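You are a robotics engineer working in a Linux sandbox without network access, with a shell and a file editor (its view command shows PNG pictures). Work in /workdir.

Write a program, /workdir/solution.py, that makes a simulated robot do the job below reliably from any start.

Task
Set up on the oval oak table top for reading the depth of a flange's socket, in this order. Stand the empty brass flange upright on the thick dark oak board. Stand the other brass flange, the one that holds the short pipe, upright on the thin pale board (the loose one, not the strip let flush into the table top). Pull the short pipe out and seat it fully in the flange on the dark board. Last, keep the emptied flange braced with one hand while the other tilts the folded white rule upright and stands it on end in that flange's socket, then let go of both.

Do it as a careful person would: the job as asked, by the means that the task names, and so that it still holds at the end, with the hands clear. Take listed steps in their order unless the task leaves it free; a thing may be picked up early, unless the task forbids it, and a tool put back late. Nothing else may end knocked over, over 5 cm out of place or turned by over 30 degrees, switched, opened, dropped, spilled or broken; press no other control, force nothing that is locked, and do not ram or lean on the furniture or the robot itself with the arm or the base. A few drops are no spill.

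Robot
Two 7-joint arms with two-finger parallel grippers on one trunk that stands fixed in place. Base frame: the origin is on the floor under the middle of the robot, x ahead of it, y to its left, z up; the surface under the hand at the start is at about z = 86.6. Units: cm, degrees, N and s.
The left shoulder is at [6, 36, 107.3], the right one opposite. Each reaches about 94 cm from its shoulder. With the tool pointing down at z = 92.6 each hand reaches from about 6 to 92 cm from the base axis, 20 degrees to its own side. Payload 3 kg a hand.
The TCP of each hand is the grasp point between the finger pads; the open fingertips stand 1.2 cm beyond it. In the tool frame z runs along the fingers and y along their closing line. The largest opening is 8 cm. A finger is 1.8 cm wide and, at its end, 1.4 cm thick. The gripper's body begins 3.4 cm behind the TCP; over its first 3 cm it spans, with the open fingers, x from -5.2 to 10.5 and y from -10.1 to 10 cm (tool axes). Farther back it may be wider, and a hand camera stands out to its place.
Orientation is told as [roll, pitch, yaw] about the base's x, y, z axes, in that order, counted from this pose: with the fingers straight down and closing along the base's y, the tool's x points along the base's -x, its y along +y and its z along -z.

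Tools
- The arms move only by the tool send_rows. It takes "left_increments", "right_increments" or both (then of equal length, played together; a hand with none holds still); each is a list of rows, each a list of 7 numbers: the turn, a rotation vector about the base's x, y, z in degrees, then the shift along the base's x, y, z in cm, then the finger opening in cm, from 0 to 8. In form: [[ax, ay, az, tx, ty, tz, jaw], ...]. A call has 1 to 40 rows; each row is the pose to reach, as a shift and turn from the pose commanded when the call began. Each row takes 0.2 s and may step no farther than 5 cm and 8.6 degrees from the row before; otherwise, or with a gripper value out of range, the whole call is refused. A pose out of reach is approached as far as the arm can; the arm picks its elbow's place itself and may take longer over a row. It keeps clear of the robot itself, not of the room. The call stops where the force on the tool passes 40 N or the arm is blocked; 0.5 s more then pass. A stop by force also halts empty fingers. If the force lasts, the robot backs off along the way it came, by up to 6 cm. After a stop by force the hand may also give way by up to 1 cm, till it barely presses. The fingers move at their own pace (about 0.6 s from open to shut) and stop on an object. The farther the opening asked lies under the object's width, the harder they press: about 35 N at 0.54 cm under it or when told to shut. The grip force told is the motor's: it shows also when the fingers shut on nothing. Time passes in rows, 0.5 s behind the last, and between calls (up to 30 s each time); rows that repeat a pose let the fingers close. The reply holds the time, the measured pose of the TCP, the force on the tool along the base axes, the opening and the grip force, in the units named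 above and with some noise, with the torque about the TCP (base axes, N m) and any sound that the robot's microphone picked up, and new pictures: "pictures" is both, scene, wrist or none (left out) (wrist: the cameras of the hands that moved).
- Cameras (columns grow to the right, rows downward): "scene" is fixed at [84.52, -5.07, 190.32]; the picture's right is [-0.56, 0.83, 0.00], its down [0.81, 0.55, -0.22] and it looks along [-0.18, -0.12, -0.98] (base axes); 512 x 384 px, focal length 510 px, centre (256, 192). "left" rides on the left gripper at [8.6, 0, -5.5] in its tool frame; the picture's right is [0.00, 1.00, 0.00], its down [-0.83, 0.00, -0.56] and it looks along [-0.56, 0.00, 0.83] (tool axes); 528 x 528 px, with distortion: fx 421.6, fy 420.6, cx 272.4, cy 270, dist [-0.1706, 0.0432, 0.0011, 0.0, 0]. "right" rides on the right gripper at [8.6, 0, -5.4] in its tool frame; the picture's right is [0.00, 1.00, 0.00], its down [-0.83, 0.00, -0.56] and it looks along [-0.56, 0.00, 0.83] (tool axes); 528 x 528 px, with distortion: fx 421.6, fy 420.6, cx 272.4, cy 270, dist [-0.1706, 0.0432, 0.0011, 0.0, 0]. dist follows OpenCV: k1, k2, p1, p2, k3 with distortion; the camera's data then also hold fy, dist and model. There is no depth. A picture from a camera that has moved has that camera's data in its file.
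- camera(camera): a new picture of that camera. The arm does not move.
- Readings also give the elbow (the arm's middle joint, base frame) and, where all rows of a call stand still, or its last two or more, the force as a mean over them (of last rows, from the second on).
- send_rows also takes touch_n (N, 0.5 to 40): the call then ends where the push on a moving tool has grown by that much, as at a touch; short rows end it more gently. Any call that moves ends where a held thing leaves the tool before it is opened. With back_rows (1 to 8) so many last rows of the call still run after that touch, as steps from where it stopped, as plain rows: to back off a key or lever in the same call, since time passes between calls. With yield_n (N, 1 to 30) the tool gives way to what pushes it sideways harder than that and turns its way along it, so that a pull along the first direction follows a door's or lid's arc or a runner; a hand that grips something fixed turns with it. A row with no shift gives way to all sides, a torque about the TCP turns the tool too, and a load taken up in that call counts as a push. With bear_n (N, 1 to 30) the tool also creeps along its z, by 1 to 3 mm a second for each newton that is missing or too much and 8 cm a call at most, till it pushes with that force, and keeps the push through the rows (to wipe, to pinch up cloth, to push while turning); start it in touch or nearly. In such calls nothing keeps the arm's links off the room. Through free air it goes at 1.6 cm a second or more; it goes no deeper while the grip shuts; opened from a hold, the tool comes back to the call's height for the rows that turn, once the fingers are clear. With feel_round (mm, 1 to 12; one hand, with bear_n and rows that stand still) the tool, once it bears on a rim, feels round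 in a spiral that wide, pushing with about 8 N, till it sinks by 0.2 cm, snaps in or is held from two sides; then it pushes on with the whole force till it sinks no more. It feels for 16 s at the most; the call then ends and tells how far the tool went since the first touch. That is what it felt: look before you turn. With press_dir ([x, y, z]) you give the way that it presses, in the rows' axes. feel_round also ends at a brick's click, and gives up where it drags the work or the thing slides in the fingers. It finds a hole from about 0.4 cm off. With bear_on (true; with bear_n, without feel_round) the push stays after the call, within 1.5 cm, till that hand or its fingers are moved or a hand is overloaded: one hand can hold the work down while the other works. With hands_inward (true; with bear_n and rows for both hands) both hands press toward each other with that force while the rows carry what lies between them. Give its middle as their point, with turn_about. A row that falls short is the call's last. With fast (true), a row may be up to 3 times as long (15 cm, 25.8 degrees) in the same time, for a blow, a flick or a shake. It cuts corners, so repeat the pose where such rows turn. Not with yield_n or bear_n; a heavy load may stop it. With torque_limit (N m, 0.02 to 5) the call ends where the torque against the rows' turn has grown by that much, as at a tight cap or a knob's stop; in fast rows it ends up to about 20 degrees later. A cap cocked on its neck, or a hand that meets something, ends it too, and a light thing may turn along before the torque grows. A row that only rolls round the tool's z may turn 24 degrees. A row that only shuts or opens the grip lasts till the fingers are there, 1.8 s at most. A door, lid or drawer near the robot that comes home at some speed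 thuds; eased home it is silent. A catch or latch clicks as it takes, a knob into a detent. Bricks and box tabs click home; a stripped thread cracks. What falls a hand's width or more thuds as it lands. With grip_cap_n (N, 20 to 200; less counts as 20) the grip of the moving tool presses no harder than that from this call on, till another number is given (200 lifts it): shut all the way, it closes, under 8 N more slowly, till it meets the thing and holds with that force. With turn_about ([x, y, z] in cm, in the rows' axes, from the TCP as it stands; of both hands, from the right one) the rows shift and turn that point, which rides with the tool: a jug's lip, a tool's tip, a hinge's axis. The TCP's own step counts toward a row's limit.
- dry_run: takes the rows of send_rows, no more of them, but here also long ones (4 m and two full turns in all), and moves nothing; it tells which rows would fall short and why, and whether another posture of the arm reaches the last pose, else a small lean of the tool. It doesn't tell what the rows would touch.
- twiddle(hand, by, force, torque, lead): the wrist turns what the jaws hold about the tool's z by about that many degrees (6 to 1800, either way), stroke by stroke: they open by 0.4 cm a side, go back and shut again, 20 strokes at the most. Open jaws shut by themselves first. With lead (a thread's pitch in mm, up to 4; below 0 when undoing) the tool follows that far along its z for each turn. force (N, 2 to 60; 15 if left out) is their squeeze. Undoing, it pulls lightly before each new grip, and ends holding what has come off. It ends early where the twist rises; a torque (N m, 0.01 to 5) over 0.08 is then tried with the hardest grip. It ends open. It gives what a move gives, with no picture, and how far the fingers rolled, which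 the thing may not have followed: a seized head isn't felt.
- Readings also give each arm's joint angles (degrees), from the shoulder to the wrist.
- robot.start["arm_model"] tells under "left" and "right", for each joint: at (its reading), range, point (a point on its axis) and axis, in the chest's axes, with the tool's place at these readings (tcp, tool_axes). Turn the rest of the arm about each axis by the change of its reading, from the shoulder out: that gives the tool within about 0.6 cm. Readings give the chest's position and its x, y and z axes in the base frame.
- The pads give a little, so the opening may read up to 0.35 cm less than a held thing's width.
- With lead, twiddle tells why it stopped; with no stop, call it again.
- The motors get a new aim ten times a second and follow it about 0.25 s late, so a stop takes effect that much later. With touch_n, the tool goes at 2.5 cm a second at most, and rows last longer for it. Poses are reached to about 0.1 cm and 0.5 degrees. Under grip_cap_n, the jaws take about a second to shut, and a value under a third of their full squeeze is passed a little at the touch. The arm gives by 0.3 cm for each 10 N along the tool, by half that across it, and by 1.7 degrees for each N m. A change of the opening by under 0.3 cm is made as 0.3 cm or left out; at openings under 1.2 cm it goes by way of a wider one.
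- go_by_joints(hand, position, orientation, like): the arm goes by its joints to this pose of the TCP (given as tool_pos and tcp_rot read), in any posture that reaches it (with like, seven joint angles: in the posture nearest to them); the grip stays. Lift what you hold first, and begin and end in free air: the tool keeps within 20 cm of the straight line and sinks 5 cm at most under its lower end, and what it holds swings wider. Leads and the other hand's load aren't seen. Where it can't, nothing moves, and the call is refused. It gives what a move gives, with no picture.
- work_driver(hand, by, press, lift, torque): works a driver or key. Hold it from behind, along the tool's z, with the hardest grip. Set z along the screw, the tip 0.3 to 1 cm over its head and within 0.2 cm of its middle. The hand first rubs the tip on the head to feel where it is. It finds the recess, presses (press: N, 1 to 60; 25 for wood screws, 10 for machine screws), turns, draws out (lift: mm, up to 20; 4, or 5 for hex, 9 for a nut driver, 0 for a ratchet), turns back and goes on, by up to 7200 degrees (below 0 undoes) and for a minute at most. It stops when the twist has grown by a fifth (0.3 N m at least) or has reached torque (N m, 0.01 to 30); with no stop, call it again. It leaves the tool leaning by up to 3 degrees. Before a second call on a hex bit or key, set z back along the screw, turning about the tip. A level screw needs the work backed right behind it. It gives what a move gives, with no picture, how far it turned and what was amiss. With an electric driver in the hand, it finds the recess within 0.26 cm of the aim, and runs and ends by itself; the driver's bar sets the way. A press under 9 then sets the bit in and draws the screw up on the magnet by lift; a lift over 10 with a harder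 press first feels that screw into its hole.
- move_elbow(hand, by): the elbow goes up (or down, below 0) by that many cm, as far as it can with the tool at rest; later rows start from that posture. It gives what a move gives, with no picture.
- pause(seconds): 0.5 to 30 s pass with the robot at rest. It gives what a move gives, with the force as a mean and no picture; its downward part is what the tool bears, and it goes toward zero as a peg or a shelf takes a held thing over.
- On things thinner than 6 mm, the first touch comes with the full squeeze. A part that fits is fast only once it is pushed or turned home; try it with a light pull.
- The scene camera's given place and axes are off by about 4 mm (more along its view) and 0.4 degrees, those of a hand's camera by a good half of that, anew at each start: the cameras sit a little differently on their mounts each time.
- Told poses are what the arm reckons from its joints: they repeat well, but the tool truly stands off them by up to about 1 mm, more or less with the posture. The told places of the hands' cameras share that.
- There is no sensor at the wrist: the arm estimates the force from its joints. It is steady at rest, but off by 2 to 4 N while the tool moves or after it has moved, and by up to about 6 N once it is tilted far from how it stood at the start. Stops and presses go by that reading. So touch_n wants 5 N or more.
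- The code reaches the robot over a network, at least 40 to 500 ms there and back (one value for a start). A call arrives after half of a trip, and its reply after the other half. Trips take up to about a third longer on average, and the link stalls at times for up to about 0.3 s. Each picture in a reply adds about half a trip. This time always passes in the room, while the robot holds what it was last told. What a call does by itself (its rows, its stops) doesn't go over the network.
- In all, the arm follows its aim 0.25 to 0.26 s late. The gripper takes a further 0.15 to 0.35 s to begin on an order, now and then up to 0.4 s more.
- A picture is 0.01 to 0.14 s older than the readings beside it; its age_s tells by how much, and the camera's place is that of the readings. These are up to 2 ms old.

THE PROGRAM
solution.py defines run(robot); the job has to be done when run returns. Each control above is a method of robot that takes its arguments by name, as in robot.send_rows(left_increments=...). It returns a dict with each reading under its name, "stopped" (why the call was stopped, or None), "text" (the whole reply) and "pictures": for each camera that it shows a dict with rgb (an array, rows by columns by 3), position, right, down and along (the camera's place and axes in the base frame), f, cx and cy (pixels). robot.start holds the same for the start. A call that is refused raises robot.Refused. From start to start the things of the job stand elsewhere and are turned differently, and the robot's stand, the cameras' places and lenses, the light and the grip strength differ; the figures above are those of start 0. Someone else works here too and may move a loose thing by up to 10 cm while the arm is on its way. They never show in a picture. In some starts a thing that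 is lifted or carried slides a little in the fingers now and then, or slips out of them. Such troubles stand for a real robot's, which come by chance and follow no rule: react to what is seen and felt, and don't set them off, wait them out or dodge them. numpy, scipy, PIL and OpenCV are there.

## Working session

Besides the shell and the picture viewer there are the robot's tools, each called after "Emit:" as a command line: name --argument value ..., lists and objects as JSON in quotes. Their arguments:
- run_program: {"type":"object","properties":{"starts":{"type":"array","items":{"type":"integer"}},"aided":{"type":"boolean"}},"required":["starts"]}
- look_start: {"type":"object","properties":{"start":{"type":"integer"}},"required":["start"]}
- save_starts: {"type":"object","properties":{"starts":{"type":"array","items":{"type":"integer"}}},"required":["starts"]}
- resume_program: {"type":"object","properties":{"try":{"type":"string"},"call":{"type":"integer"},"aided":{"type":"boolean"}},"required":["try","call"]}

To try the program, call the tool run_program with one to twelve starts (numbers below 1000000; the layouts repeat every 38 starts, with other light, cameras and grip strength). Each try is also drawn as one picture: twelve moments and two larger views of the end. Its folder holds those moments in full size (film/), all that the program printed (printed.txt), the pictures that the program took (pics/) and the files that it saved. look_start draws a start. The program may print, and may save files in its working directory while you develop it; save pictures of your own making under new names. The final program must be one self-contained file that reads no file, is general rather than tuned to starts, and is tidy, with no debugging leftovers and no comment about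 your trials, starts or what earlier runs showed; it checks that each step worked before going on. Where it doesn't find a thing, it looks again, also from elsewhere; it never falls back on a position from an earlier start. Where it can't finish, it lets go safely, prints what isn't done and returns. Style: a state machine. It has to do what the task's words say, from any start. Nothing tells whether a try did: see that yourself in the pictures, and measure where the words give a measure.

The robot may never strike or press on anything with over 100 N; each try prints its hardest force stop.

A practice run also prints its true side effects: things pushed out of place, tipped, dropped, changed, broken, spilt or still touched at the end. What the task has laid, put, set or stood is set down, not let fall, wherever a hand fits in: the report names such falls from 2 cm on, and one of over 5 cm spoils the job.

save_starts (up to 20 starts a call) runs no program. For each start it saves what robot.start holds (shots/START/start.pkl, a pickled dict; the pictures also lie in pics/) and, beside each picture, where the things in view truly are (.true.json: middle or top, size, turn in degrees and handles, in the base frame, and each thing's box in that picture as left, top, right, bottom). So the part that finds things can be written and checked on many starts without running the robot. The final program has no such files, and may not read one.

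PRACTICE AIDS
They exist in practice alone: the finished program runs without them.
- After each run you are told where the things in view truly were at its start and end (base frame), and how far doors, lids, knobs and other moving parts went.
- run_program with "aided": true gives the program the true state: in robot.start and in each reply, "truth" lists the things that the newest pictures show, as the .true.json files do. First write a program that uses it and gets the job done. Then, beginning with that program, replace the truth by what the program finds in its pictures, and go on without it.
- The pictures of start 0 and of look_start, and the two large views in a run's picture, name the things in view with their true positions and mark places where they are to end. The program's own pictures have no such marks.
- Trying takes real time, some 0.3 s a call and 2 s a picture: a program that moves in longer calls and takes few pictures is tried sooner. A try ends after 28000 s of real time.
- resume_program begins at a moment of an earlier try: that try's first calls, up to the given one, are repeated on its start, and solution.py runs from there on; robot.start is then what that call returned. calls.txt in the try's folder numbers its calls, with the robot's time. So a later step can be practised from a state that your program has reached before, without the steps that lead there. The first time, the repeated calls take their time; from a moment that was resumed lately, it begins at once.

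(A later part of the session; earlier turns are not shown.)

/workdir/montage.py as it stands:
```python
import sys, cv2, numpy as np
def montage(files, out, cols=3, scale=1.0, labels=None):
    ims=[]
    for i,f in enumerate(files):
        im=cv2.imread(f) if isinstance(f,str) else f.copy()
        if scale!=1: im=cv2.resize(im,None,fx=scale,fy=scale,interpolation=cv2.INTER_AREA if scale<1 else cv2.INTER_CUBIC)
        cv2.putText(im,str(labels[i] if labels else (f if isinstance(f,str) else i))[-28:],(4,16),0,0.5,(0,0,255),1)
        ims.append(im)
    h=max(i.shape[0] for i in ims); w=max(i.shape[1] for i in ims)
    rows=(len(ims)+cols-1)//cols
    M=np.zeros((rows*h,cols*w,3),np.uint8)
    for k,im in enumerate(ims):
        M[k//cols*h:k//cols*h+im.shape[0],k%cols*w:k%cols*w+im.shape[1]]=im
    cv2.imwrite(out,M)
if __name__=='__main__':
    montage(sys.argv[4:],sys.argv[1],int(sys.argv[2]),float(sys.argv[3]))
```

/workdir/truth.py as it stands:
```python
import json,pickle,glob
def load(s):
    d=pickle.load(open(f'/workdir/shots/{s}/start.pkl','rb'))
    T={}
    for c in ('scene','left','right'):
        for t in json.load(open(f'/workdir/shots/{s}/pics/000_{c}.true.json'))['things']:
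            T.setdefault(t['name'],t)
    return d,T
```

View /workdir/view/m2.png

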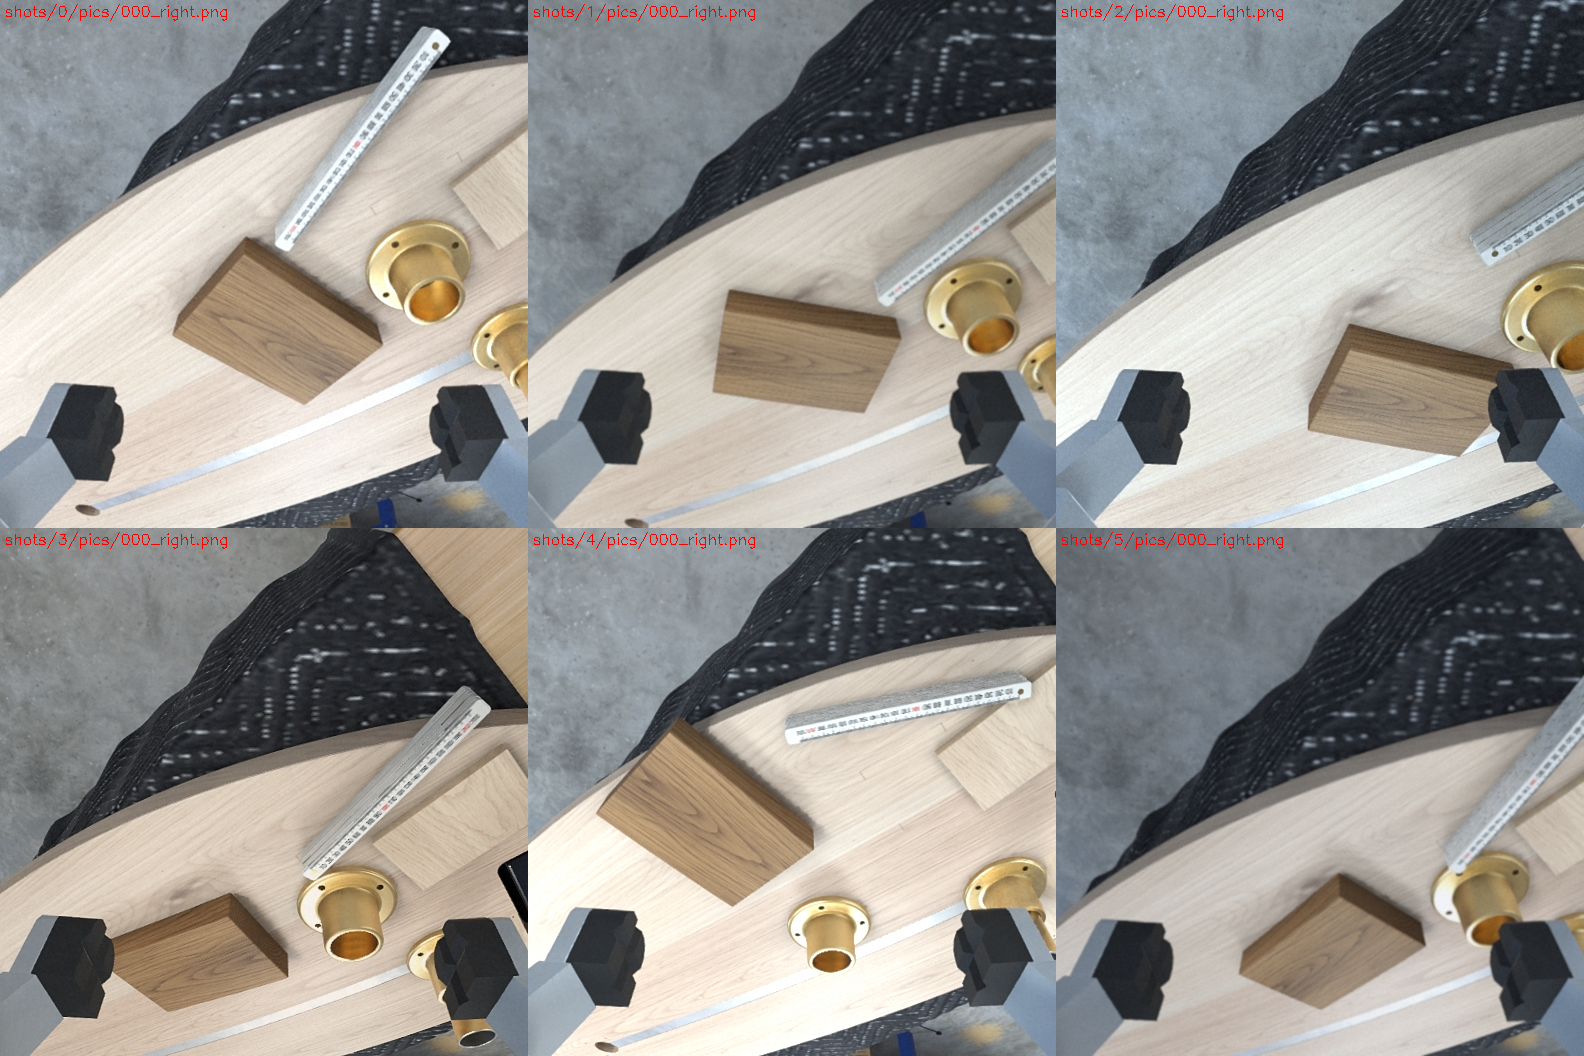

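```bash
cd /workdir; python3 montage.py view/m1.png 3 1 $(for i in 13 15 21 24 26 28 29 33 35 36 37 25; do echo shots/$i/pics/000_scene.png; done); python3 - <<'E'
from truth import *
for s in [0,15,25,26,33,35,36,37,21,28]:
    d,T=load(s)
    print(s,[(n,T[n].get('centre'),T[n].get('tilt'),T[n].get('foot_top_z')) for n in ['folding rule','short pipe','thin test board']])
E
```

```text
0 [('folding rule', [58.7, -28.2, 92.1], 0, [90.4, 93.8]), ('short pipe', [84.0, -3.5, 97.1], 0, [91.3, 103.0]), ('thin test board', [60.8, -8.5, 91.0], 0, [90.4, 91.6])]
15 [('folding rule', [66.3, -19.2, 92.1], 0, [90.4, 93.8]), ('short pipe', [87.5, 0.0, 97.1], 0, [91.3, 103.0]), ('thin test board', [64.3, -4.9, 91.0], 0, [90.4, 91.6])]
25 [('folding rule', [67.7, -21.8, 92.1], 0, [90.4, 93.8]), ('short pipe', [87.5, 0.0, 97.1], 0, [91.3, 103.0]), ('thin test board', [64.3, -4.9, 91.0], 0, [90.4, 91.6])]
26 [('folding rule', [60.3, -22.1, 92.1], 0, [90.4, 93.8]), ('short pipe', [84.0, -3.5, 97.1], 0, [91.3, 103.0]), ('thin test board', [60.8, -8.5, 91.0], 0, [90.4, 91.6])]
33 [('folding rule', [74.0, -8.6, 92.1], 0, [90.4, 93.8]), ('short pipe', [84.0, -3.5, 97.1], 0, [91.3, 103.0]), ('thin test board', [60.8, -8.5, 91.0], 0, [90.4, 91.6])]
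35 [('folding rule', [60.3, -22.1, 92.1], 0, [90.4, 93.8]), ('short pipe', [84.0, -3.5, 97.1], 0, [91.3, 103.0]), ('thin test board', [60.8, -8.5, 91.0], 0, [90.4, 91.6])]
36 [('folding rule', [67.4, -22.1, 92.1], 0, [90.4, 93.8]), ('short pipe', [91.1, -3.5, 97.1], 0, [91.3, 103.0]), ('thin test board', [67.9, -8.5, 91.0], 0, [90.4, 91.6])]
37 [('folding rule', [63.8, -18.5, 92.1], 0, [90.4, 93.8]), ('short pipe', [87.5, 0.0, 97.1], 0, [91.3, 103.0]), ('thin test board', [64.3, -4.9, 91.0], 0, [90.4, 91.6])]
21 [('folding rule', [67.9, -30.6, 92.1], 0, [90.4, 93.8]), ('short pipe', [87.5, 0.0, 97.1], 0, [91.3, 103.0]), ('thin test board', [64.3, -4.9, 91.0], 0, [90.4, 91.6])]
28 [('folding rule', [60.4, -17.9, 92.1], 0, [90.4, 93.8]), ('short pipe', [87.5, 0.0, 97.1], 0, [91.3, 103.0]), ('thin test board', [64.3, -4.9, 91.0], 0, [90.4, 91.6])]
```

View /workdir/view/m1.png

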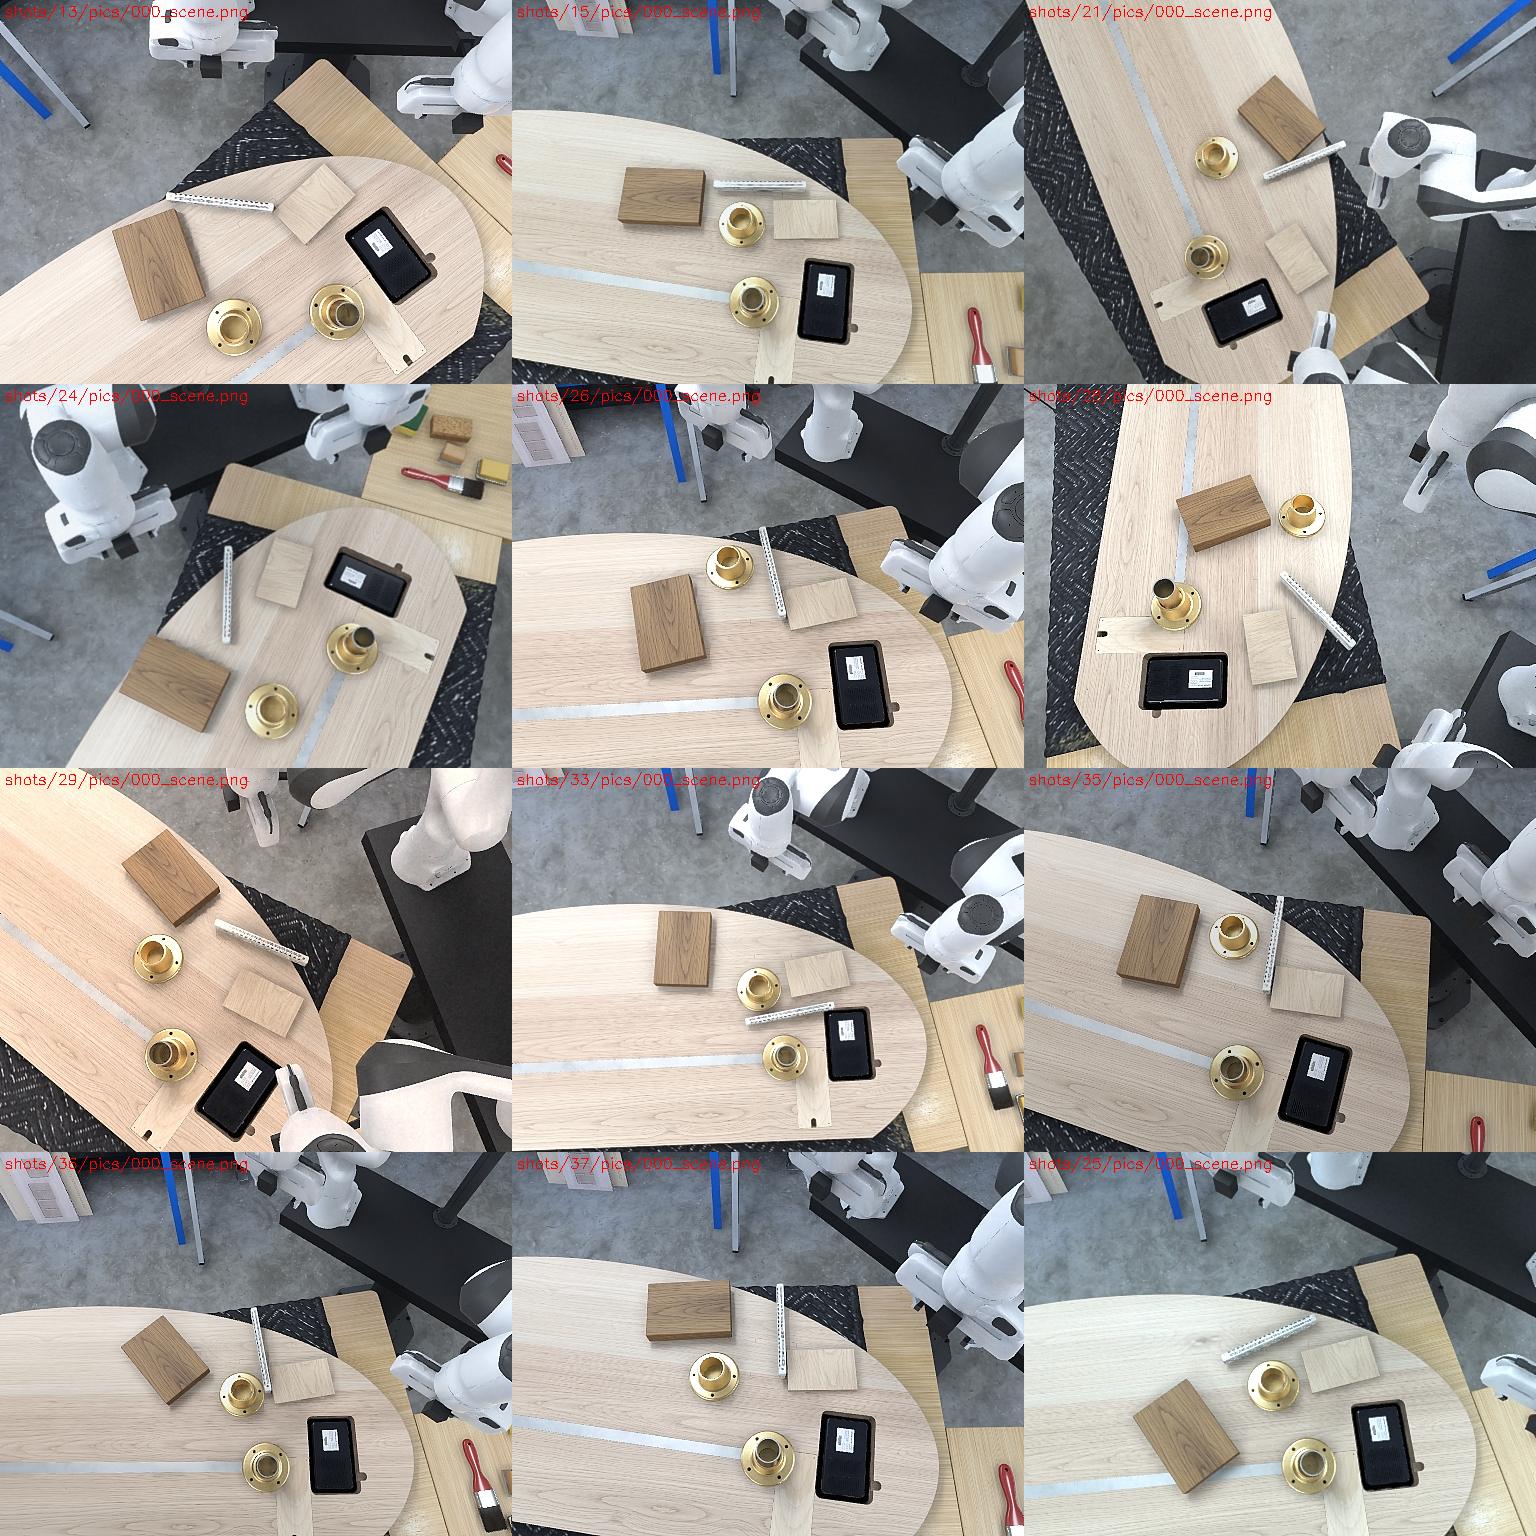

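```bash
mkdir -p /workdir/dev && cd /workdir && cat > dev/base.py <<'E'
import math
import numpy as np
from scipy.spatial.transform import Rotation as Rot
R0=np.diag([-1.,1.,-1.])
def R_of(rpy): return Rot.from_euler('xyz',rpy,degrees=True).as_matrix()@R0
def rpy_of(R): return Rot.from_matrix(R@R0.T).as_euler('xyz',degrees=True)
def toolR(az,tilt,cam_up=False):
    """fingers point toward azimuth az, tilted from straight down"""
    R=Rot.from_euler('z',az,degrees=True).as_matrix()@Rot.from_euler('y',-tilt,degrees=True).as_matrix()@R0
    return R@np.diag([-1.,-1.,1.]) if cam_up else R
class Bot:
    def __init__(s,robot):
        s.r=robot; s.last=robot.start; s.jaw={'left':8.,'right':8.}
    def pose(s,h): return np.array(s.last[h+'_tool_pos'],float),R_of(s.last[h+'_tcp_rot'])
    def rows(s,h,p,R,jaw,step=3.,astep=6.,hold=0):
        p0,Rc=s.pose(h)
        rv=Rot.from_matrix((R if R is not None else Rc)@Rc.T).as_rotvec(degrees=True); d=np.array(p,float)-p0
        n=max(1,math.ceil(np.linalg.norm(d)/step),math.ceil(np.linalg.norm(rv)/astep))
        out=[[*map(float,rv*(i+1)/n),*map(float,d*(i+1)/n),float(jaw)] for i in range(n)]
        return out+[out[-1]]*hold
    def move(s,h,p,R=None,jaw=None,step=3.,astep=6.,hold=0,**kw):
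        if jaw is not None: s.jaw[h]=jaw
        rows=s.rows(h,p,R,s.jaw[h],step,astep,hold)
        s.last=s.r.send_rows(**{h+'_increments':rows},**kw); s.show(h); return s.last
    def grip(s,h,jaw,**kw):
        s.jaw[h]=jaw
        s.last=s.r.send_rows(**{h+'_increments':[[0,0,0,0,0,0,jaw]]*3},**kw); s.show(h); return s.last
    def joints(s,h,p,R,like=None):
        kw={} if like is None else {'like':[float(x) for x in like]}
        s.last=s.r.go_by_joints(hand=h,position=[float(x) for x in p],orientation=[float(x) for x in rpy_of(R)],**kw); s.show(h); return s.last
    def show(s,h):
        L=s.last
        print('t%.1f'%L['time'],h,L[h+'_tool_pos'],L[h+'_tcp_rot'],'F',L[h+'_wrist_force'],'M',L[h+'_moment'],'w',L[h+'_width'],L[h+'_grasp_force'],'q',L[h+'_joint angles'],'STOP:%s'%L['stopped'] if L['stopped'] else '')
def truth(reply):
    t=reply['truth']
    if isinstance(t,dict): t=t.get('things',t)
    return {x['name']:x for x in t}
E
cat > dev/e1.py <<'E'
def run(robot):
    b=Bot(robot)
    print(type(robot.start['truth']), str(robot.start['truth'])[:300])
    print([a for a in dir(robot) if not a.startswith('_')])
    r=robot.dry_run(right_increments=[[0,0,0,10,0,0,8],[0,0,0,40,0,-10,8],[0,-60,0,30,10,-10,8]])
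    print({k:v for k,v in r.items()})
    # right hand in front of the left camera
    b.move('right',[58,-12,122],toolR(0,0))
    b.move('left',[52,14,118],toolR(-75,62))
    r=robot.camera(camera='left'); print(r.keys(), r['text'])
    b.move('right',[58,-12,122],toolR(90,0))
    robot.camera(camera='left')
    robot.camera(camera='scene')
    b.move('left',[50,25,123],toolR(0,0))
    b.move('right',[68,-19,104],toolR(0,0),pictures='wrist')
    b.move('right',[72.8,-19.1,100],toolR(0,-25),pictures='wrist')
    b.move('right',[72.8,-19.1,104],toolR(0,20))
    b.move('right',[72.8,-19.1,95.3],toolR(0,20),pictures='wrist',touch_n=8)
    b.grip('right',0,pictures='wrist')
    b.last=robot.pause(seconds=1); b.show('right')
    b.move('right',[72.8,-19.1,100],hold=3)
    b.last=robot.pause(seconds=1); b.show('right')
    b.move('right',[72.8,-19.1,95],hold=0,touch_n=6)
    b.last=robot.pause(seconds=1); b.show('right')
    b.grip('right',8)
    b.move('right',[72.8,-19.1,110],toolR(20,40))
    b.move('right',[84,-3.5,108],toolR(20,40),pictures='wrist')
    b.move('right',[84,-3.5,101.6],toolR(20,40),pictures='wrist',touch_n=8)
    b.grip('right',0,pictures='wrist')
    b.last=robot.pause(seconds=1); b.show('right')
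    b.move('right',[84,-3.5,103],hold=3,step=0.5)
    b.last=robot.pause(seconds=1); b.show('right')
    r=b.move('right',[84,-3.5,105],hold=3,step=0.5,pictures='both')
    print(r['text'])
    b.move('right',[84,-3.5,101],step=0.5,touch_n=6)
    b.grip('right',8)
    b.move('right',[80,-3.5,110])
E
cat dev/base.py dev/e1.py > solution.py
```

```text
(no output)
```

Emit:
run_program --starts '[0]' --aided true

```text
start 0: the program ran to its end; ended at 74 s after 30 calls; force stops 2, the hardest at 45 N; side effects: spare flange is still touched; picture: runs/003_start0/film.png
truly, at the start (base frame, cm): spare flange middle [72.8, -19.1, 93.6], turned -135.0 degrees; dark oak sample middle [80.7, -34.6, 92.3], turned 142.0 degrees; pipe flange middle [84.0, -3.5, 93.6], turned -105.0 degrees; thin test board middle [60.8, -8.5, 91.0], turned -45.0 degrees; short pipe middle [84.0, -3.5, 97.1], turned -125.0 degrees; spare flange socket top [72.8, -19.1, 91.2], turned -147.0 degrees; folding rule middle [58.7, -28.2, 92.1], turned -32.0 degrees; flange socket top [84.0, -3.5, 91.3], turned -135.0 degrees; wireless charger middle [71.7, 8.4, 88.5], turned -143.0 degrees; foam mounting pad middle [71.6, 8.5, 87.2], turned -143.0 degrees; plywood cover plate middle [86.3, 6.4, 90.1], turned -143.0 degrees
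truly, at the end (base frame, cm): spare flange middle [79.8, -3.3, 108.3], turned -103.0 degrees; dark oak sample middle [80.7, -34.6, 92.3], turned 142.0 degrees; pipe flange middle [86.4, -1.4, 93.6], turned -107.0 degrees; thin test board middle [60.8, -8.5, 91.0], turned -45.0 degrees; short pipe middle [86.5, -1.2, 97.1], turned -129.0 degrees; spare flange socket top [80.7, -2.9, 106.1], turned -115.0 degrees; folding rule middle [58.7, -28.2, 92.1], turned -32.0 degrees; flange socket top [86.4, -1.4, 91.3], turned -137.0 degrees; plywood cover plate middle [86.3, 6.4, 90.1], turned -143.0 degrees; wireless charger middle [71.7, 8.4, 88.5], turned -143.0 degrees; foam mounting pad middle [71.6, 8.5, 87.2], turned -143.0 degrees
uch as was asked; the commanded pose now lies on the row's line, as far along as the tool got
t55.2 right [83.89, -3.51, 109.39] [-0.3, -40.2, 20.4] F [1.5, -0.8, -1.9] M [0.37, 0.13, 0.05] w 0.0 27.0 q [19.0, 37.7, 4.9, 75.8, -9.3, 26.6, 8.3] 
t57.1 right [83.89, -3.51, 109.39] [-0.3, -40.2, 20.4] F [1.5, -0.8, -1.9] M [0.36, 0.13, 0.04] w 0.0 27.6 q [19.0, 37.7, 4.9, 75.8, -9.3, 26.6, 8.3] 
t60.1 right [83.68, -3.66, 107.24] [0.8, -41.8, 19.9] F [-4.4, -2.7, 0.2] M [0.33, -0.11, 0.07] w 0.0 26.8 q [18.4, 38.1, 5.2, 79.4, -9.1, 21.0, 8.3] STOP:stopped in row 12 (right hand): the force on the tool passed its limit at 45 N (the readings are from after the stop); the commanded pose is now the measured one
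t61.9 right [83.69, -3.65, 107.25] [0.6, -41.9, 20.0] F [-3.4, -2.6, 0.8] M [0.34, -0.14, 0.08] w 0.0 27.3 q [18.6, 38.1, 4.9, 79.3, -9.3, 20.9, 8.6] 
t64.2 right [83.71, -3.68, 107.23] [1.2, -43.0, 19.8] F [-13.3, -8.7, 28.6] M [0.47, 0.17, 0.18] w 0.0 26.7 q [18.2, 38.3, 5.3, 79.8, -9.1, 19.3, 8.2] 
time: 64.2
left_tool_pos: [49.85, 24.97, 123.06]
left_tcp_rot: [-0.4, -0.2, 0.1]
left_wrist_force: [0.0, -1.1, -0.5]
left_mean force: [-0.07, -1.19, -0.54]
left_moment: [0.22, 0.31, -0.07]
left_width: 7.99
left_grasp_force: 0.0
left_joint angles: [-3.8, -20.0, 14.7, 115.7, 5.3, 83.5, 9.5]
left_elbow: [2.79, 33.69, 139.69]
right_tool_pos: [83.71, -3.68, 107.23]
right_tcp_rot: [1.2, -43.0, 19.8]
right_wrist_force: [-13.3, -8.7, 28.6]
right_mean force: [-13.47, -8.73, 28.5]
right_moment: [0.47, 0.17, 0.18]
right_width: 0.0
right_grasp_force: 26.7
right_joint angles: [18.2, 38.3, 5.3, 79.8, -9.1, 19.3, 8.2]
right_elbow: [30.48, -27.11, 126.99]
right joints allow a turn about the tool's z of: [140.0, -240.0]
chest position: [-0.12, -0.03, 107.29]
chest axes: [[1.0, 0.0, 0.0013], [0.0, 1.0, 0.0002], [-0.0013, -0.0002, 1.0]]
stops so far: 1, the hardest at 45 N
t65.5 right [83.75, -3.73, 107.19] [1.5, -42.9, 19.7] F [-4.8, -2.8, 2.0] M [0.34, 0.15, 0.08] w 0.0 26.9 q [17.8, 38.1, 5.8, 80.1, -8.8, 19.3, 7.9] STOP:stopped in row 3 (right hand): the force on the tool passed its limit at 44 N (the readings are from after the stop); the commanded pose is now the measured one
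t73.0 right [83.68, -3.74, 107.16] [1.5, -42.7, 19.8] F [-3.5, -3.2, -2.4] M [0.39, 0.19, -0.11] w 0.0 0.1 q [17.7, 37.9, 5.9, 80.3, -8.7, 19.4, 7.6] 
t74.2 right [80.22, -3.39, 109.59] [1.3, -43.0, 19.6] F [1.3, -0.3, -8.5] M [0.22, 0.08, -0.01] w 0.0 0.1 q [19.8, 30.2, 4.4, 89.2, -9.8, 17.7, 10.8]
```

```bash
cd /workdir/runs/003_start0; ls . pics film; head -c 7000 printed.txt; cat calls.txt | head -40
```

```text
.:
calls.txt
film
film.png
pics
printed.txt
solution.py

film:
00_0s.png
01_6s.png
02_11s.png
03_19s.png
04_28s.png
05_34s.png
06_47s.png
07_53s.png
08_60s.png
09_64s.png
10_73s.png
11_74s.png

pics:
000_left.json
000_left.png
000_right.json
000_right.png
000_scene.json
000_scene.png
005_left.json
005_left.png
007_left.json
007_left.png
008_scene.json
008_scene.png
010_right.json
010_right.png
012_right.json
012_right.png
014_right.json
014_right.png
016_right.json
016_right.png
027_right.json
027_right.png
028_right.json
028_right.png
030_right.json
030_right.png
035_right.json
035_right.png
035_scene.json
035_scene.png
<class 'list'> [{'name': 'spare flange', 'centre': [72.8, -19.1, 93.6], 'size': [11.9, 11.9, 6.5], 'yaw': -135.0, 'tilt': 0, 'foot_top_z': [90.4, 96.9]}, {'name': 'dark oak sample', 'centre': [80.7, -34.6, 92.3], 'size': [14.0, 20.0, 3.8], 'yaw': 142.0, 'tilt': 0, 'foot_top_z': [90.4, 94.2]}, {'name': 'pipe flange
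['Refused', 'start']
{'stopped': None, 'text': 'right hand would fall short: row 2, 3 (row 2: the arm is stretched; short by 17.6 cm and 0.0 degrees; another posture of the arm reaches the last pose)', 'right hand would fall short': 'row 2, 3 (row 2: the arm is stretched; short by 17.6 cm and 0.0 degrees; another posture of the arm reaches the last pose)', 'truth': [{'name': 'spare flange', 'centre': [72.8, -19.1, 93.6], 'size': [11.9, 11.9, 6.5], 'yaw': -135.0, 'tilt': 0, 'foot_top_z': [90.4, 96.9]}, {'name': 'dark oak sample', 'centre': [80.7, -34.6, 92.3], 'size': [14.0, 20.0, 3.8], 'yaw': 142.0, 'tilt': 0, 'foot_top_z': [90.4, 94.2]}, {'name': 'pipe flange', 'centre': [84.0, -3.5, 93.6], 'size': [11.9, 11.9, 6.5], 'yaw': -105.0, 'tilt': 0, 'foot_top_z': [90.4, 96.9]}, {'name': 'thin test board', 'centre': [60.8, -8.5, 91.0], 'size': [16.0, 10.0, 1.2], 'yaw': -45.0, 'tilt': 0, 'foot_top_z': [90.4, 91.6]}, {'name': 'short pipe', 'centre': [84.0, -3.5, 97.1], 'size': [4.8, 4.7, 11.7], 'yaw': -125.0, 'tilt': 0, 'foot_top_z': [91.3, 103.0]}, {'name': 'spare flange socket', 'top': [72.8, -19.1, 91.2], 'size': [5.1, 5.1], 'yaw': -147.0}, {'name': 'folding rule', 'centre': [58.7, -28.2, 92.1], 'size': [23.5, 1.7, 3.4], 'yaw': -32.0, 'tilt': 0, 'foot_top_z': [90.4, 93.8]}, {'name': 'flange socket', 'top': [84.0, -3.5, 91.3], 'size': [5.1, 5.1], 'yaw': -135.0}, {'name': 'wireless charger', 'centre': [71.7, 8.4, 88.5], 'size': [16.3, 9.2, 2.2], 'yaw': -143.0, 'tilt': 0, 'foot_top_z': [87.4, 89.7]}, {'name': 'foam mounting pad', 'centre': [71.6, 8.5, 87.2], 'size': [18.6, 11.8, 0.4], 'yaw': -143.0, 'tilt': 0, 'foot_top_z': [87.0, 87.4]}, {'name': 'plywood cover plate', 'centre': [86.3, 6.4, 90.1], 'size': [19.8, 8.4, 0.6], 'yaw': -143.0, 'tilt': 0, 'foot_top_z': [89.8, 90.4]}],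 'pictures': {}}
t2.5 right [57.96, -11.95, 122.03] [-0.2, 0.0, -0.1] F [-0.4, -1.1, -0.5] M [0.34, 0.1, -0.22] w 7.99 0.1 q [12.9, 2.3, 12.3, 93.8, -0.7, 84.1, 25.4] 
t6.5 left [52.01, 14.03, 117.99] [0.7, -62.1, -75.5] F [1.1, -0.9, -0.8] M [-0.05, 0.07, -0.1] w 7.99 0.2 q [31.1, -22.5, -15.7, 138.9, 68.9, 48.5, -103.0] 
dict_keys(['stopped', 'text', 'taken', 'truth', 'pictures']) taken
t10.8 right [58.03, -12.03, 122.02] [0.2, 0.1, 90.2] F [0.1, -0.7, -0.2] M [0.2, -0.11, -0.02] w 7.99 0.0 q [11.6, 2.4, 13.5, 93.7, -0.6, 84.2, -65.0] 
t15.5 left [49.99, 24.99, 122.99] [-0.3, -0.1, 0.3] F [0.9, -1.0, -1.9] M [0.12, 0.18, 0.04] w 7.99 0.1 q [-3.9, -19.9, 14.8, 115.7, 5.3, 83.5, 9.7] 
t19.4 right [68.05, -19.02, 103.92] [0.0, 0.1, 0.1] F [-1.3, -1.1, -0.1] M [0.16, -0.05, -0.23] w 7.99 0.0 q [11.4, 18.1, 4.4, 99.0, -1.5, 63.1, 16.2] 
t21.4 right [72.75, -19.08, 99.94] [-0.1, 24.7, -0.1] F [-0.4, -2.3, -0.4] M [0.18, 0.15, -0.24] w 7.99 0.2 q [10.2, 52.2, 4.8, 46.9, 2.1, 105.1, 14.2] 
t24.1 right [72.88, -19.1, 104.08] [-0.1, -20.1, -0.2] F [-0.4, 1.5, -1.0] M [0.03, 0.07, -0.15] w 7.99 0.1 q [13.8, 17.3, 1.2, 106.2, -9.2, 37.4, 21.4] 
t28.3 right [72.78, -19.08, 95.36] [-0.1, -20.0, 0.3] F [1.0, -0.2, 1.1] M [0.08, 0.09, -0.2] w 7.99 0.1 q [14.2, 24.1, 0.3, 109.9, -11.0, 27.0, 23.1] 
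t30.7 right [72.77, -19.12, 95.36] [-0.1, -19.8, 0.3] F [-1.6, 0.5, 3.4] M [-0.25, -0.14, -0.33] w 6.55 35.1 q [14.1, 24.1, 0.3, 109.8, -10.8, 27.3, 22.9] 
t32.5 right [72.77, -19.13, 95.36] [0.0, -19.8, 0.3] F [-0.1, 0.4, 2.7] M [-0.15, -0.15, -0.36] w 6.55 34.9 q [14.1, 24.1, 0.4, 109.8, -10.8, 27.3, 22.9] 
t34.1 right [72.69, -19.05, 99.94] [0.3, -19.8, 0.1] F [0.8, -0.5, 0.3] M [0.29, 0.06, -0.12] w 2.78 0.1 q [13.5, 20.1, 1.3, 108.5, -9.3, 32.5, 21.5] STOP:stopped in row 5 (right hand): the held thing left the tool; the commanded pose is now the measured one
t35.9 right [72.7, -19.06, 99.96] [0.3, -19.8, 0.1] F [0.3, 0.2, -0.1] M [0.19, -0.01, -0.15] w 0.0 25.2 q [13.5, 20.1, 1.3, 108.5, -9.3, 32.5, 21.5] 
t38.6 right [72.77, -19.05, 95.91] [0.3, -19.7, 0.1] F [-0.2, 1.1, 0.2] M [0.15, -0.13, -0.09] w 0.0 26.2 q [13.9, 23.7, 0.7, 109.6, -10.3, 27.9, 22.6] STOP:stopped in row 2 (right hand): the force on the tool changed by as much as was asked; the commanded pose now lies on the row's line, as far along as the tool got
t40.3 right [72.78, -19.07, 95.92] [0.3, -19.8, 0.1] F [-0.5, 0.5, 0.1] M [0.17, -0.13, -0.09] w 0.0 25.8 q [13.8, 23.7, 0.7, 109.6, -10.3, 27.8, 22.6] 
t46.9 right [72.81, -19.01, 96.4] [0.4, -19.3, 0.1] F [0.5, 0.0, 7.1] M [0.07, 0.81, -0.15] w 1.66 0.2 q [13.7, 23.4, 1.0, 109.0, -9.8, 29.0, 22.2] 
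t49.1 right [72.85, -19.19, 109.29] [-0.1, -40.3, 20.0] F [1.6, -1.3, -8.3] M [0.43, 0.19, 0.15] w 2.35 0.1 q [-0.4, 10.5, 15.3, 118.3, 6.6, 11.6, -12.4] 
t51.7 right [83.8, -3.63, 109.47] [-0.3, -40.0, 20.4] F [-6.2, -8.8, 9.9] M [0.28, 0.32, 0.01] w 2.38 0.0 q [18.9, 37.6, 5.0, 75.8, -9.3, 26.9, 8.2] 
t53.1 right [83.82, -3.54, 109.47] [0.3, -40.0, 20.2] F [-1.8, -1.1, -2.4] M [0.55, 0.07, 0.16] w 2.38 0.1 q [18.6, 37.7, 5.4, 75.7, -8.9, 27.0, 7.9] STOP:stopped in row 1 (right hand): the force on the tool changed by as much as was asked; the commanded pose now lies on the row's line, as far along as the tool got
t55.2 right [83.89, -3.51, 109.39] [-0.3, -40.2, 20.4] F [1.5, -0.8, -1.9] M [0.37, 0.13, 0.05] w 0.0 27.0 q [19.0, 37.7, 4.9, 75.8, -9.3, 26.6, 8.3] 
t57.1 right [83.89, -3.51, 109.39] [-0.3, -40.2, 20.4] F [1.5, -0.8, -1.9] M [0.36, 0.13, 0.04] w 0.0 27.6 q [19.0, 37.7, 4.9, 75.8, -9.3, 26.6, 8.3] 
t60.1 right [83.68, -3.66, 107.24] [0.8, -41.8, 19.9] F [-4.4, -2.7, 0.2] M [0.33, -0.11, 0.07] w 0.0 26.8 q [18.4, 38.1, 5.2, 79.4, -9.1, 21.0, 8.3] STOP:stopped in row 12 (right hand): the force on the tool passed its limit at 45 N (the readings are from after the stop); the commanded pose is now the measured one
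t61.9 right [83.69, -3.65, 107.25] [0.6, -41.9, 20.0] F [-3.4, -2.6, 0.8] M [0.34, -0.14, 0.08] w 0.0 27.3 q [18.6, 38.1, 4.9, 79.3, -9.3, 20.9, 8.6] 
t64.2 right [83.71, -3.68, 107.23] [1.2, -43.0, 19.8] F [-13.3, -8.7, 28.6] M [0.47, 0.17, 0.18] w 0.0 26.7 q [18.2, 38.3, 5.3, 79.8, -9.1, 19.3, 8.2] 
time: 64.2
left_tool_pos: [49.85, 24.97, 123.06]
left_tcp_rot: [-0.4, -0.2, 0.1]
left_wrist_force: [0.0, -1.1, -0.5]
left_mean force: [-0.07, -1.19, -0.54]
left_moment: [0.22, 0.31, -0.07]
left_width: 7.99
left_grasp_force: 0.0
left_joint angles: [-3.8, -20.0, 14.7, 115.7, 5.3, 83.5, 9.5]
left_elbow: [2.79, 33.69, 139.69]
right_tool_pos: [83.71, -3.68, 107.23]
right_tcp_rot: [1.2, -43.0, 19.8]
right_wrist_force: [-13.3, -8.7, 28.6]
right_mean force: [-13.47, -8.73, 28.5]
right_moment: [0.47, 0.17, 0.18]
right_width: 0.0
right_grasp_force: 26.7
right_joint angles: [18.2, 38.3, 5.3, 79.8, -9.1, 19.3, 8.2]
right_elbow: [30.48, -27.11, 126.99]
right joints allow a turn about the tool's z 1 0.2 s dry_run
2 2.5 s send_rows
3 6.5 s send_rows
4 6.7 s camera
5 10.8 s send_rows
6 11.1 s camera
7 11.4 s camera
8 15.5 s send_rows
9 19.4 s send_rows
10 21.4 s send_rows
11 24.1 s send_rows
12 28.3 s send_rows
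13 30.7 s send_rows
14 32.5 s pause
15 34.1 s send_rows
16 35.9 s pause
17 38.6 s send_rows
18 40.3 s pause
19 46.9 s send_rows
20 49.1 s send_rows
21 51.7 s send_rows
22 53.1 s send_rows
23 55.2 s send_rows
24 57.1 s pause
25 60.1 s send_rows
26 61.9 s pause
27 64.2 s send_rows
28 65.5 s send_rows
29 73.0 s send_rows
30 74.2 s send_rows
```

View /workdir/runs/003_start0/film.png

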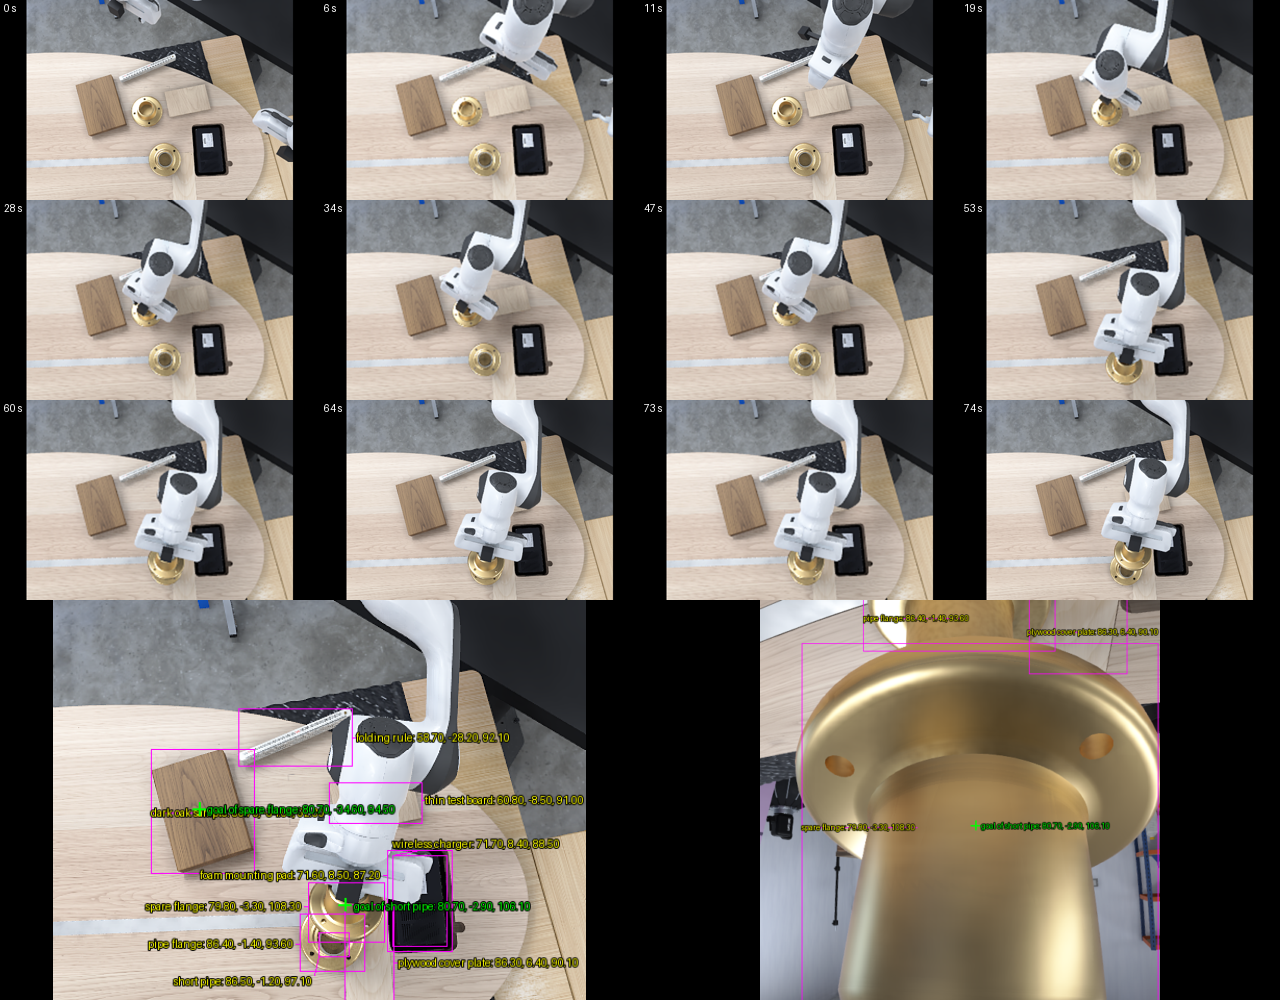

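```bash
cd /workdir; p=runs/003_start0/pics; python3 montage.py view/a.png 3 1 $p/005_left.png $p/007_left.png $p/010_right.png $p/012_right.png $p/014_right.png $p/016_right.png
```

```text
(no output)
```

View /workdir/view/a.png

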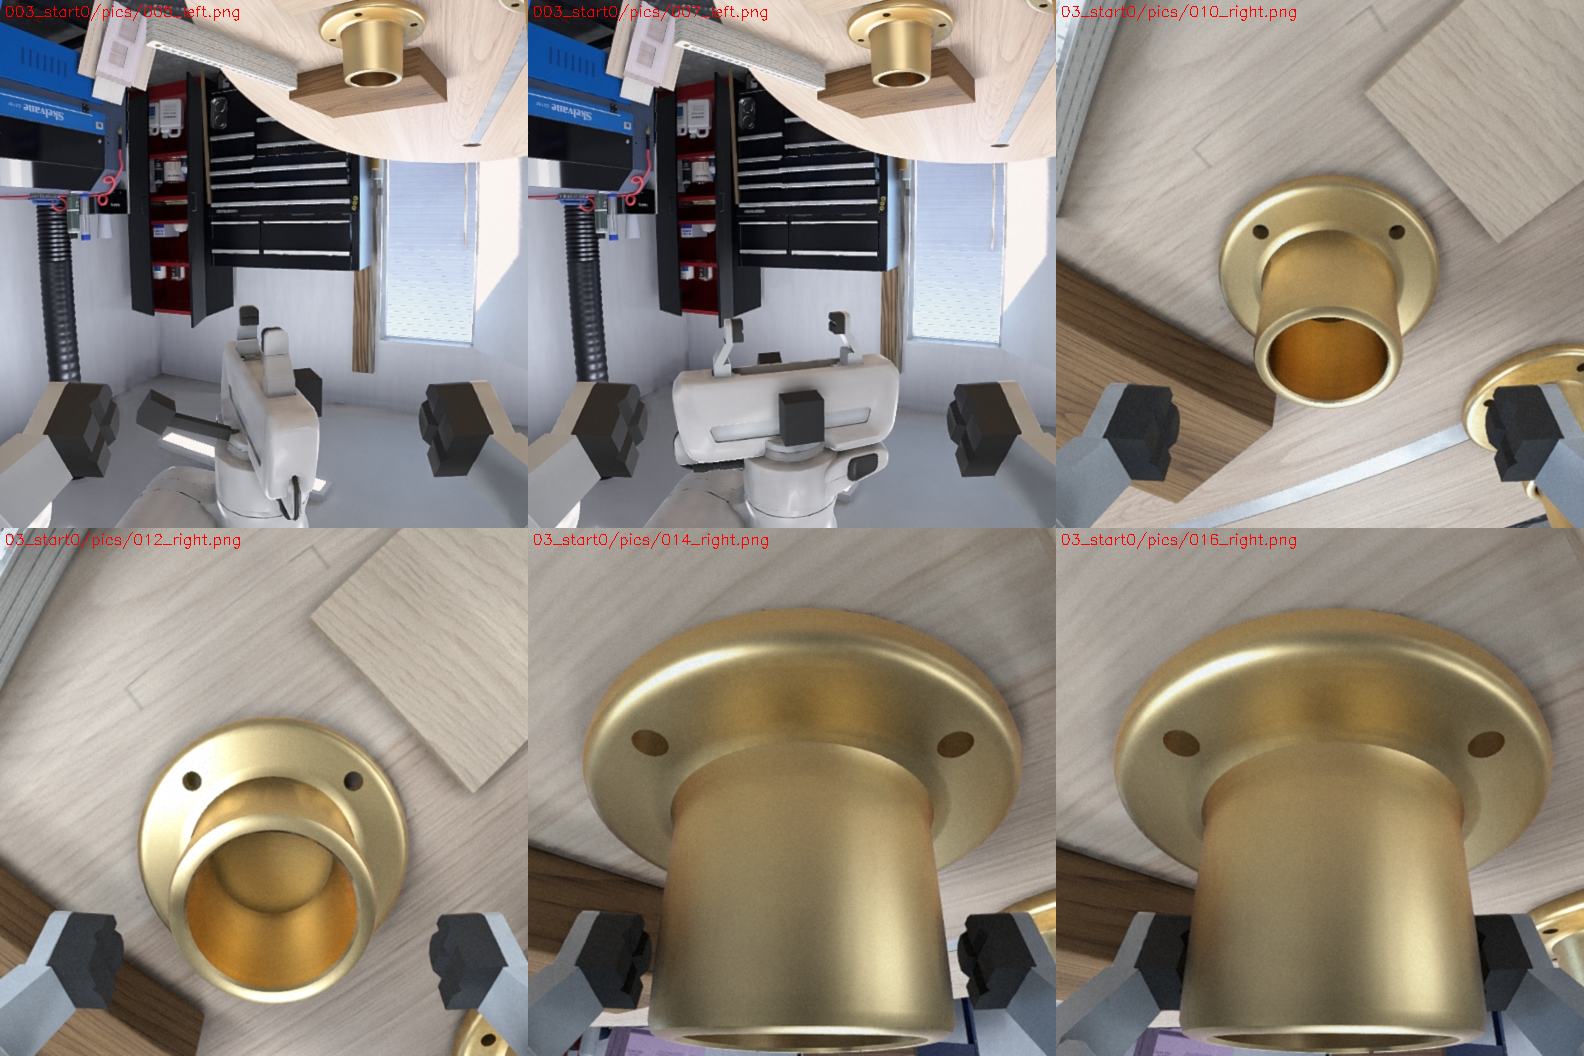

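```bash
cd /workdir && cat > dev/e2.py <<'E'
def run(robot):
    b=Bot(robot); T=truth(robot.start)
    def weigh():
        b.last=robot.pause(seconds=1); print('   mean',b.last['right_mean force'],b.last['right_moment'],b.last['right_width'],b.last['right_grasp_force'])
    f=np.array(T['spare flange']['centre']); f[2]=0
    b.move('right',f+[0,0,104],toolR(10,15))
    b.move('right',f+[0,0,95.0],toolR(10,15),step=1.5)
    weigh()
    b.grip('right',0)
    weigh()
    b.move('right',f+[0,0,96.0],step=0.25,pictures='wrist')
    weigh()
    b.move('right',f+[0,0,99.0],step=1,pictures='wrist')
    weigh()
    if b.last['right_width']>5:
        b.move('right',f+[0,0,103.0],step=3)
        b.move('right',f+[-4,-4,103.0],step=3)
        b.move('right',f+[0,0,99.0],step=3,pictures='wrist')
        weigh()
        b.move('right',f+[0,0,94],touch_n=7)
        weigh()
    b.grip('right',8)
    b.move('right',f+[0,0,110])
    f=np.array(T['pipe flange']['centre']); f[2]=0
    b.move('right',f+[0,0,108],toolR(20,35),pictures='wrist')
    b.move('right',f+[0,0,101.5],toolR(20,35),step=1.5)
    weigh()
    b.grip('right',0,pictures='wrist')
    weigh()
    b.move('right',f+[0,0,102.5],step=0.25)
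    weigh()
    b.move('right',f+[0,0,105.5],step=0.5,pictures='wrist')
    weigh()
    b.move('right',f+[0,0,100.5],step=0.5,touch_n=7)
    weigh()
    b.grip('right',8)
    b.move('right',f+[-3,0,110])
E
cat dev/base.py dev/e2.py > solution.py
```

```text
(no output)
```

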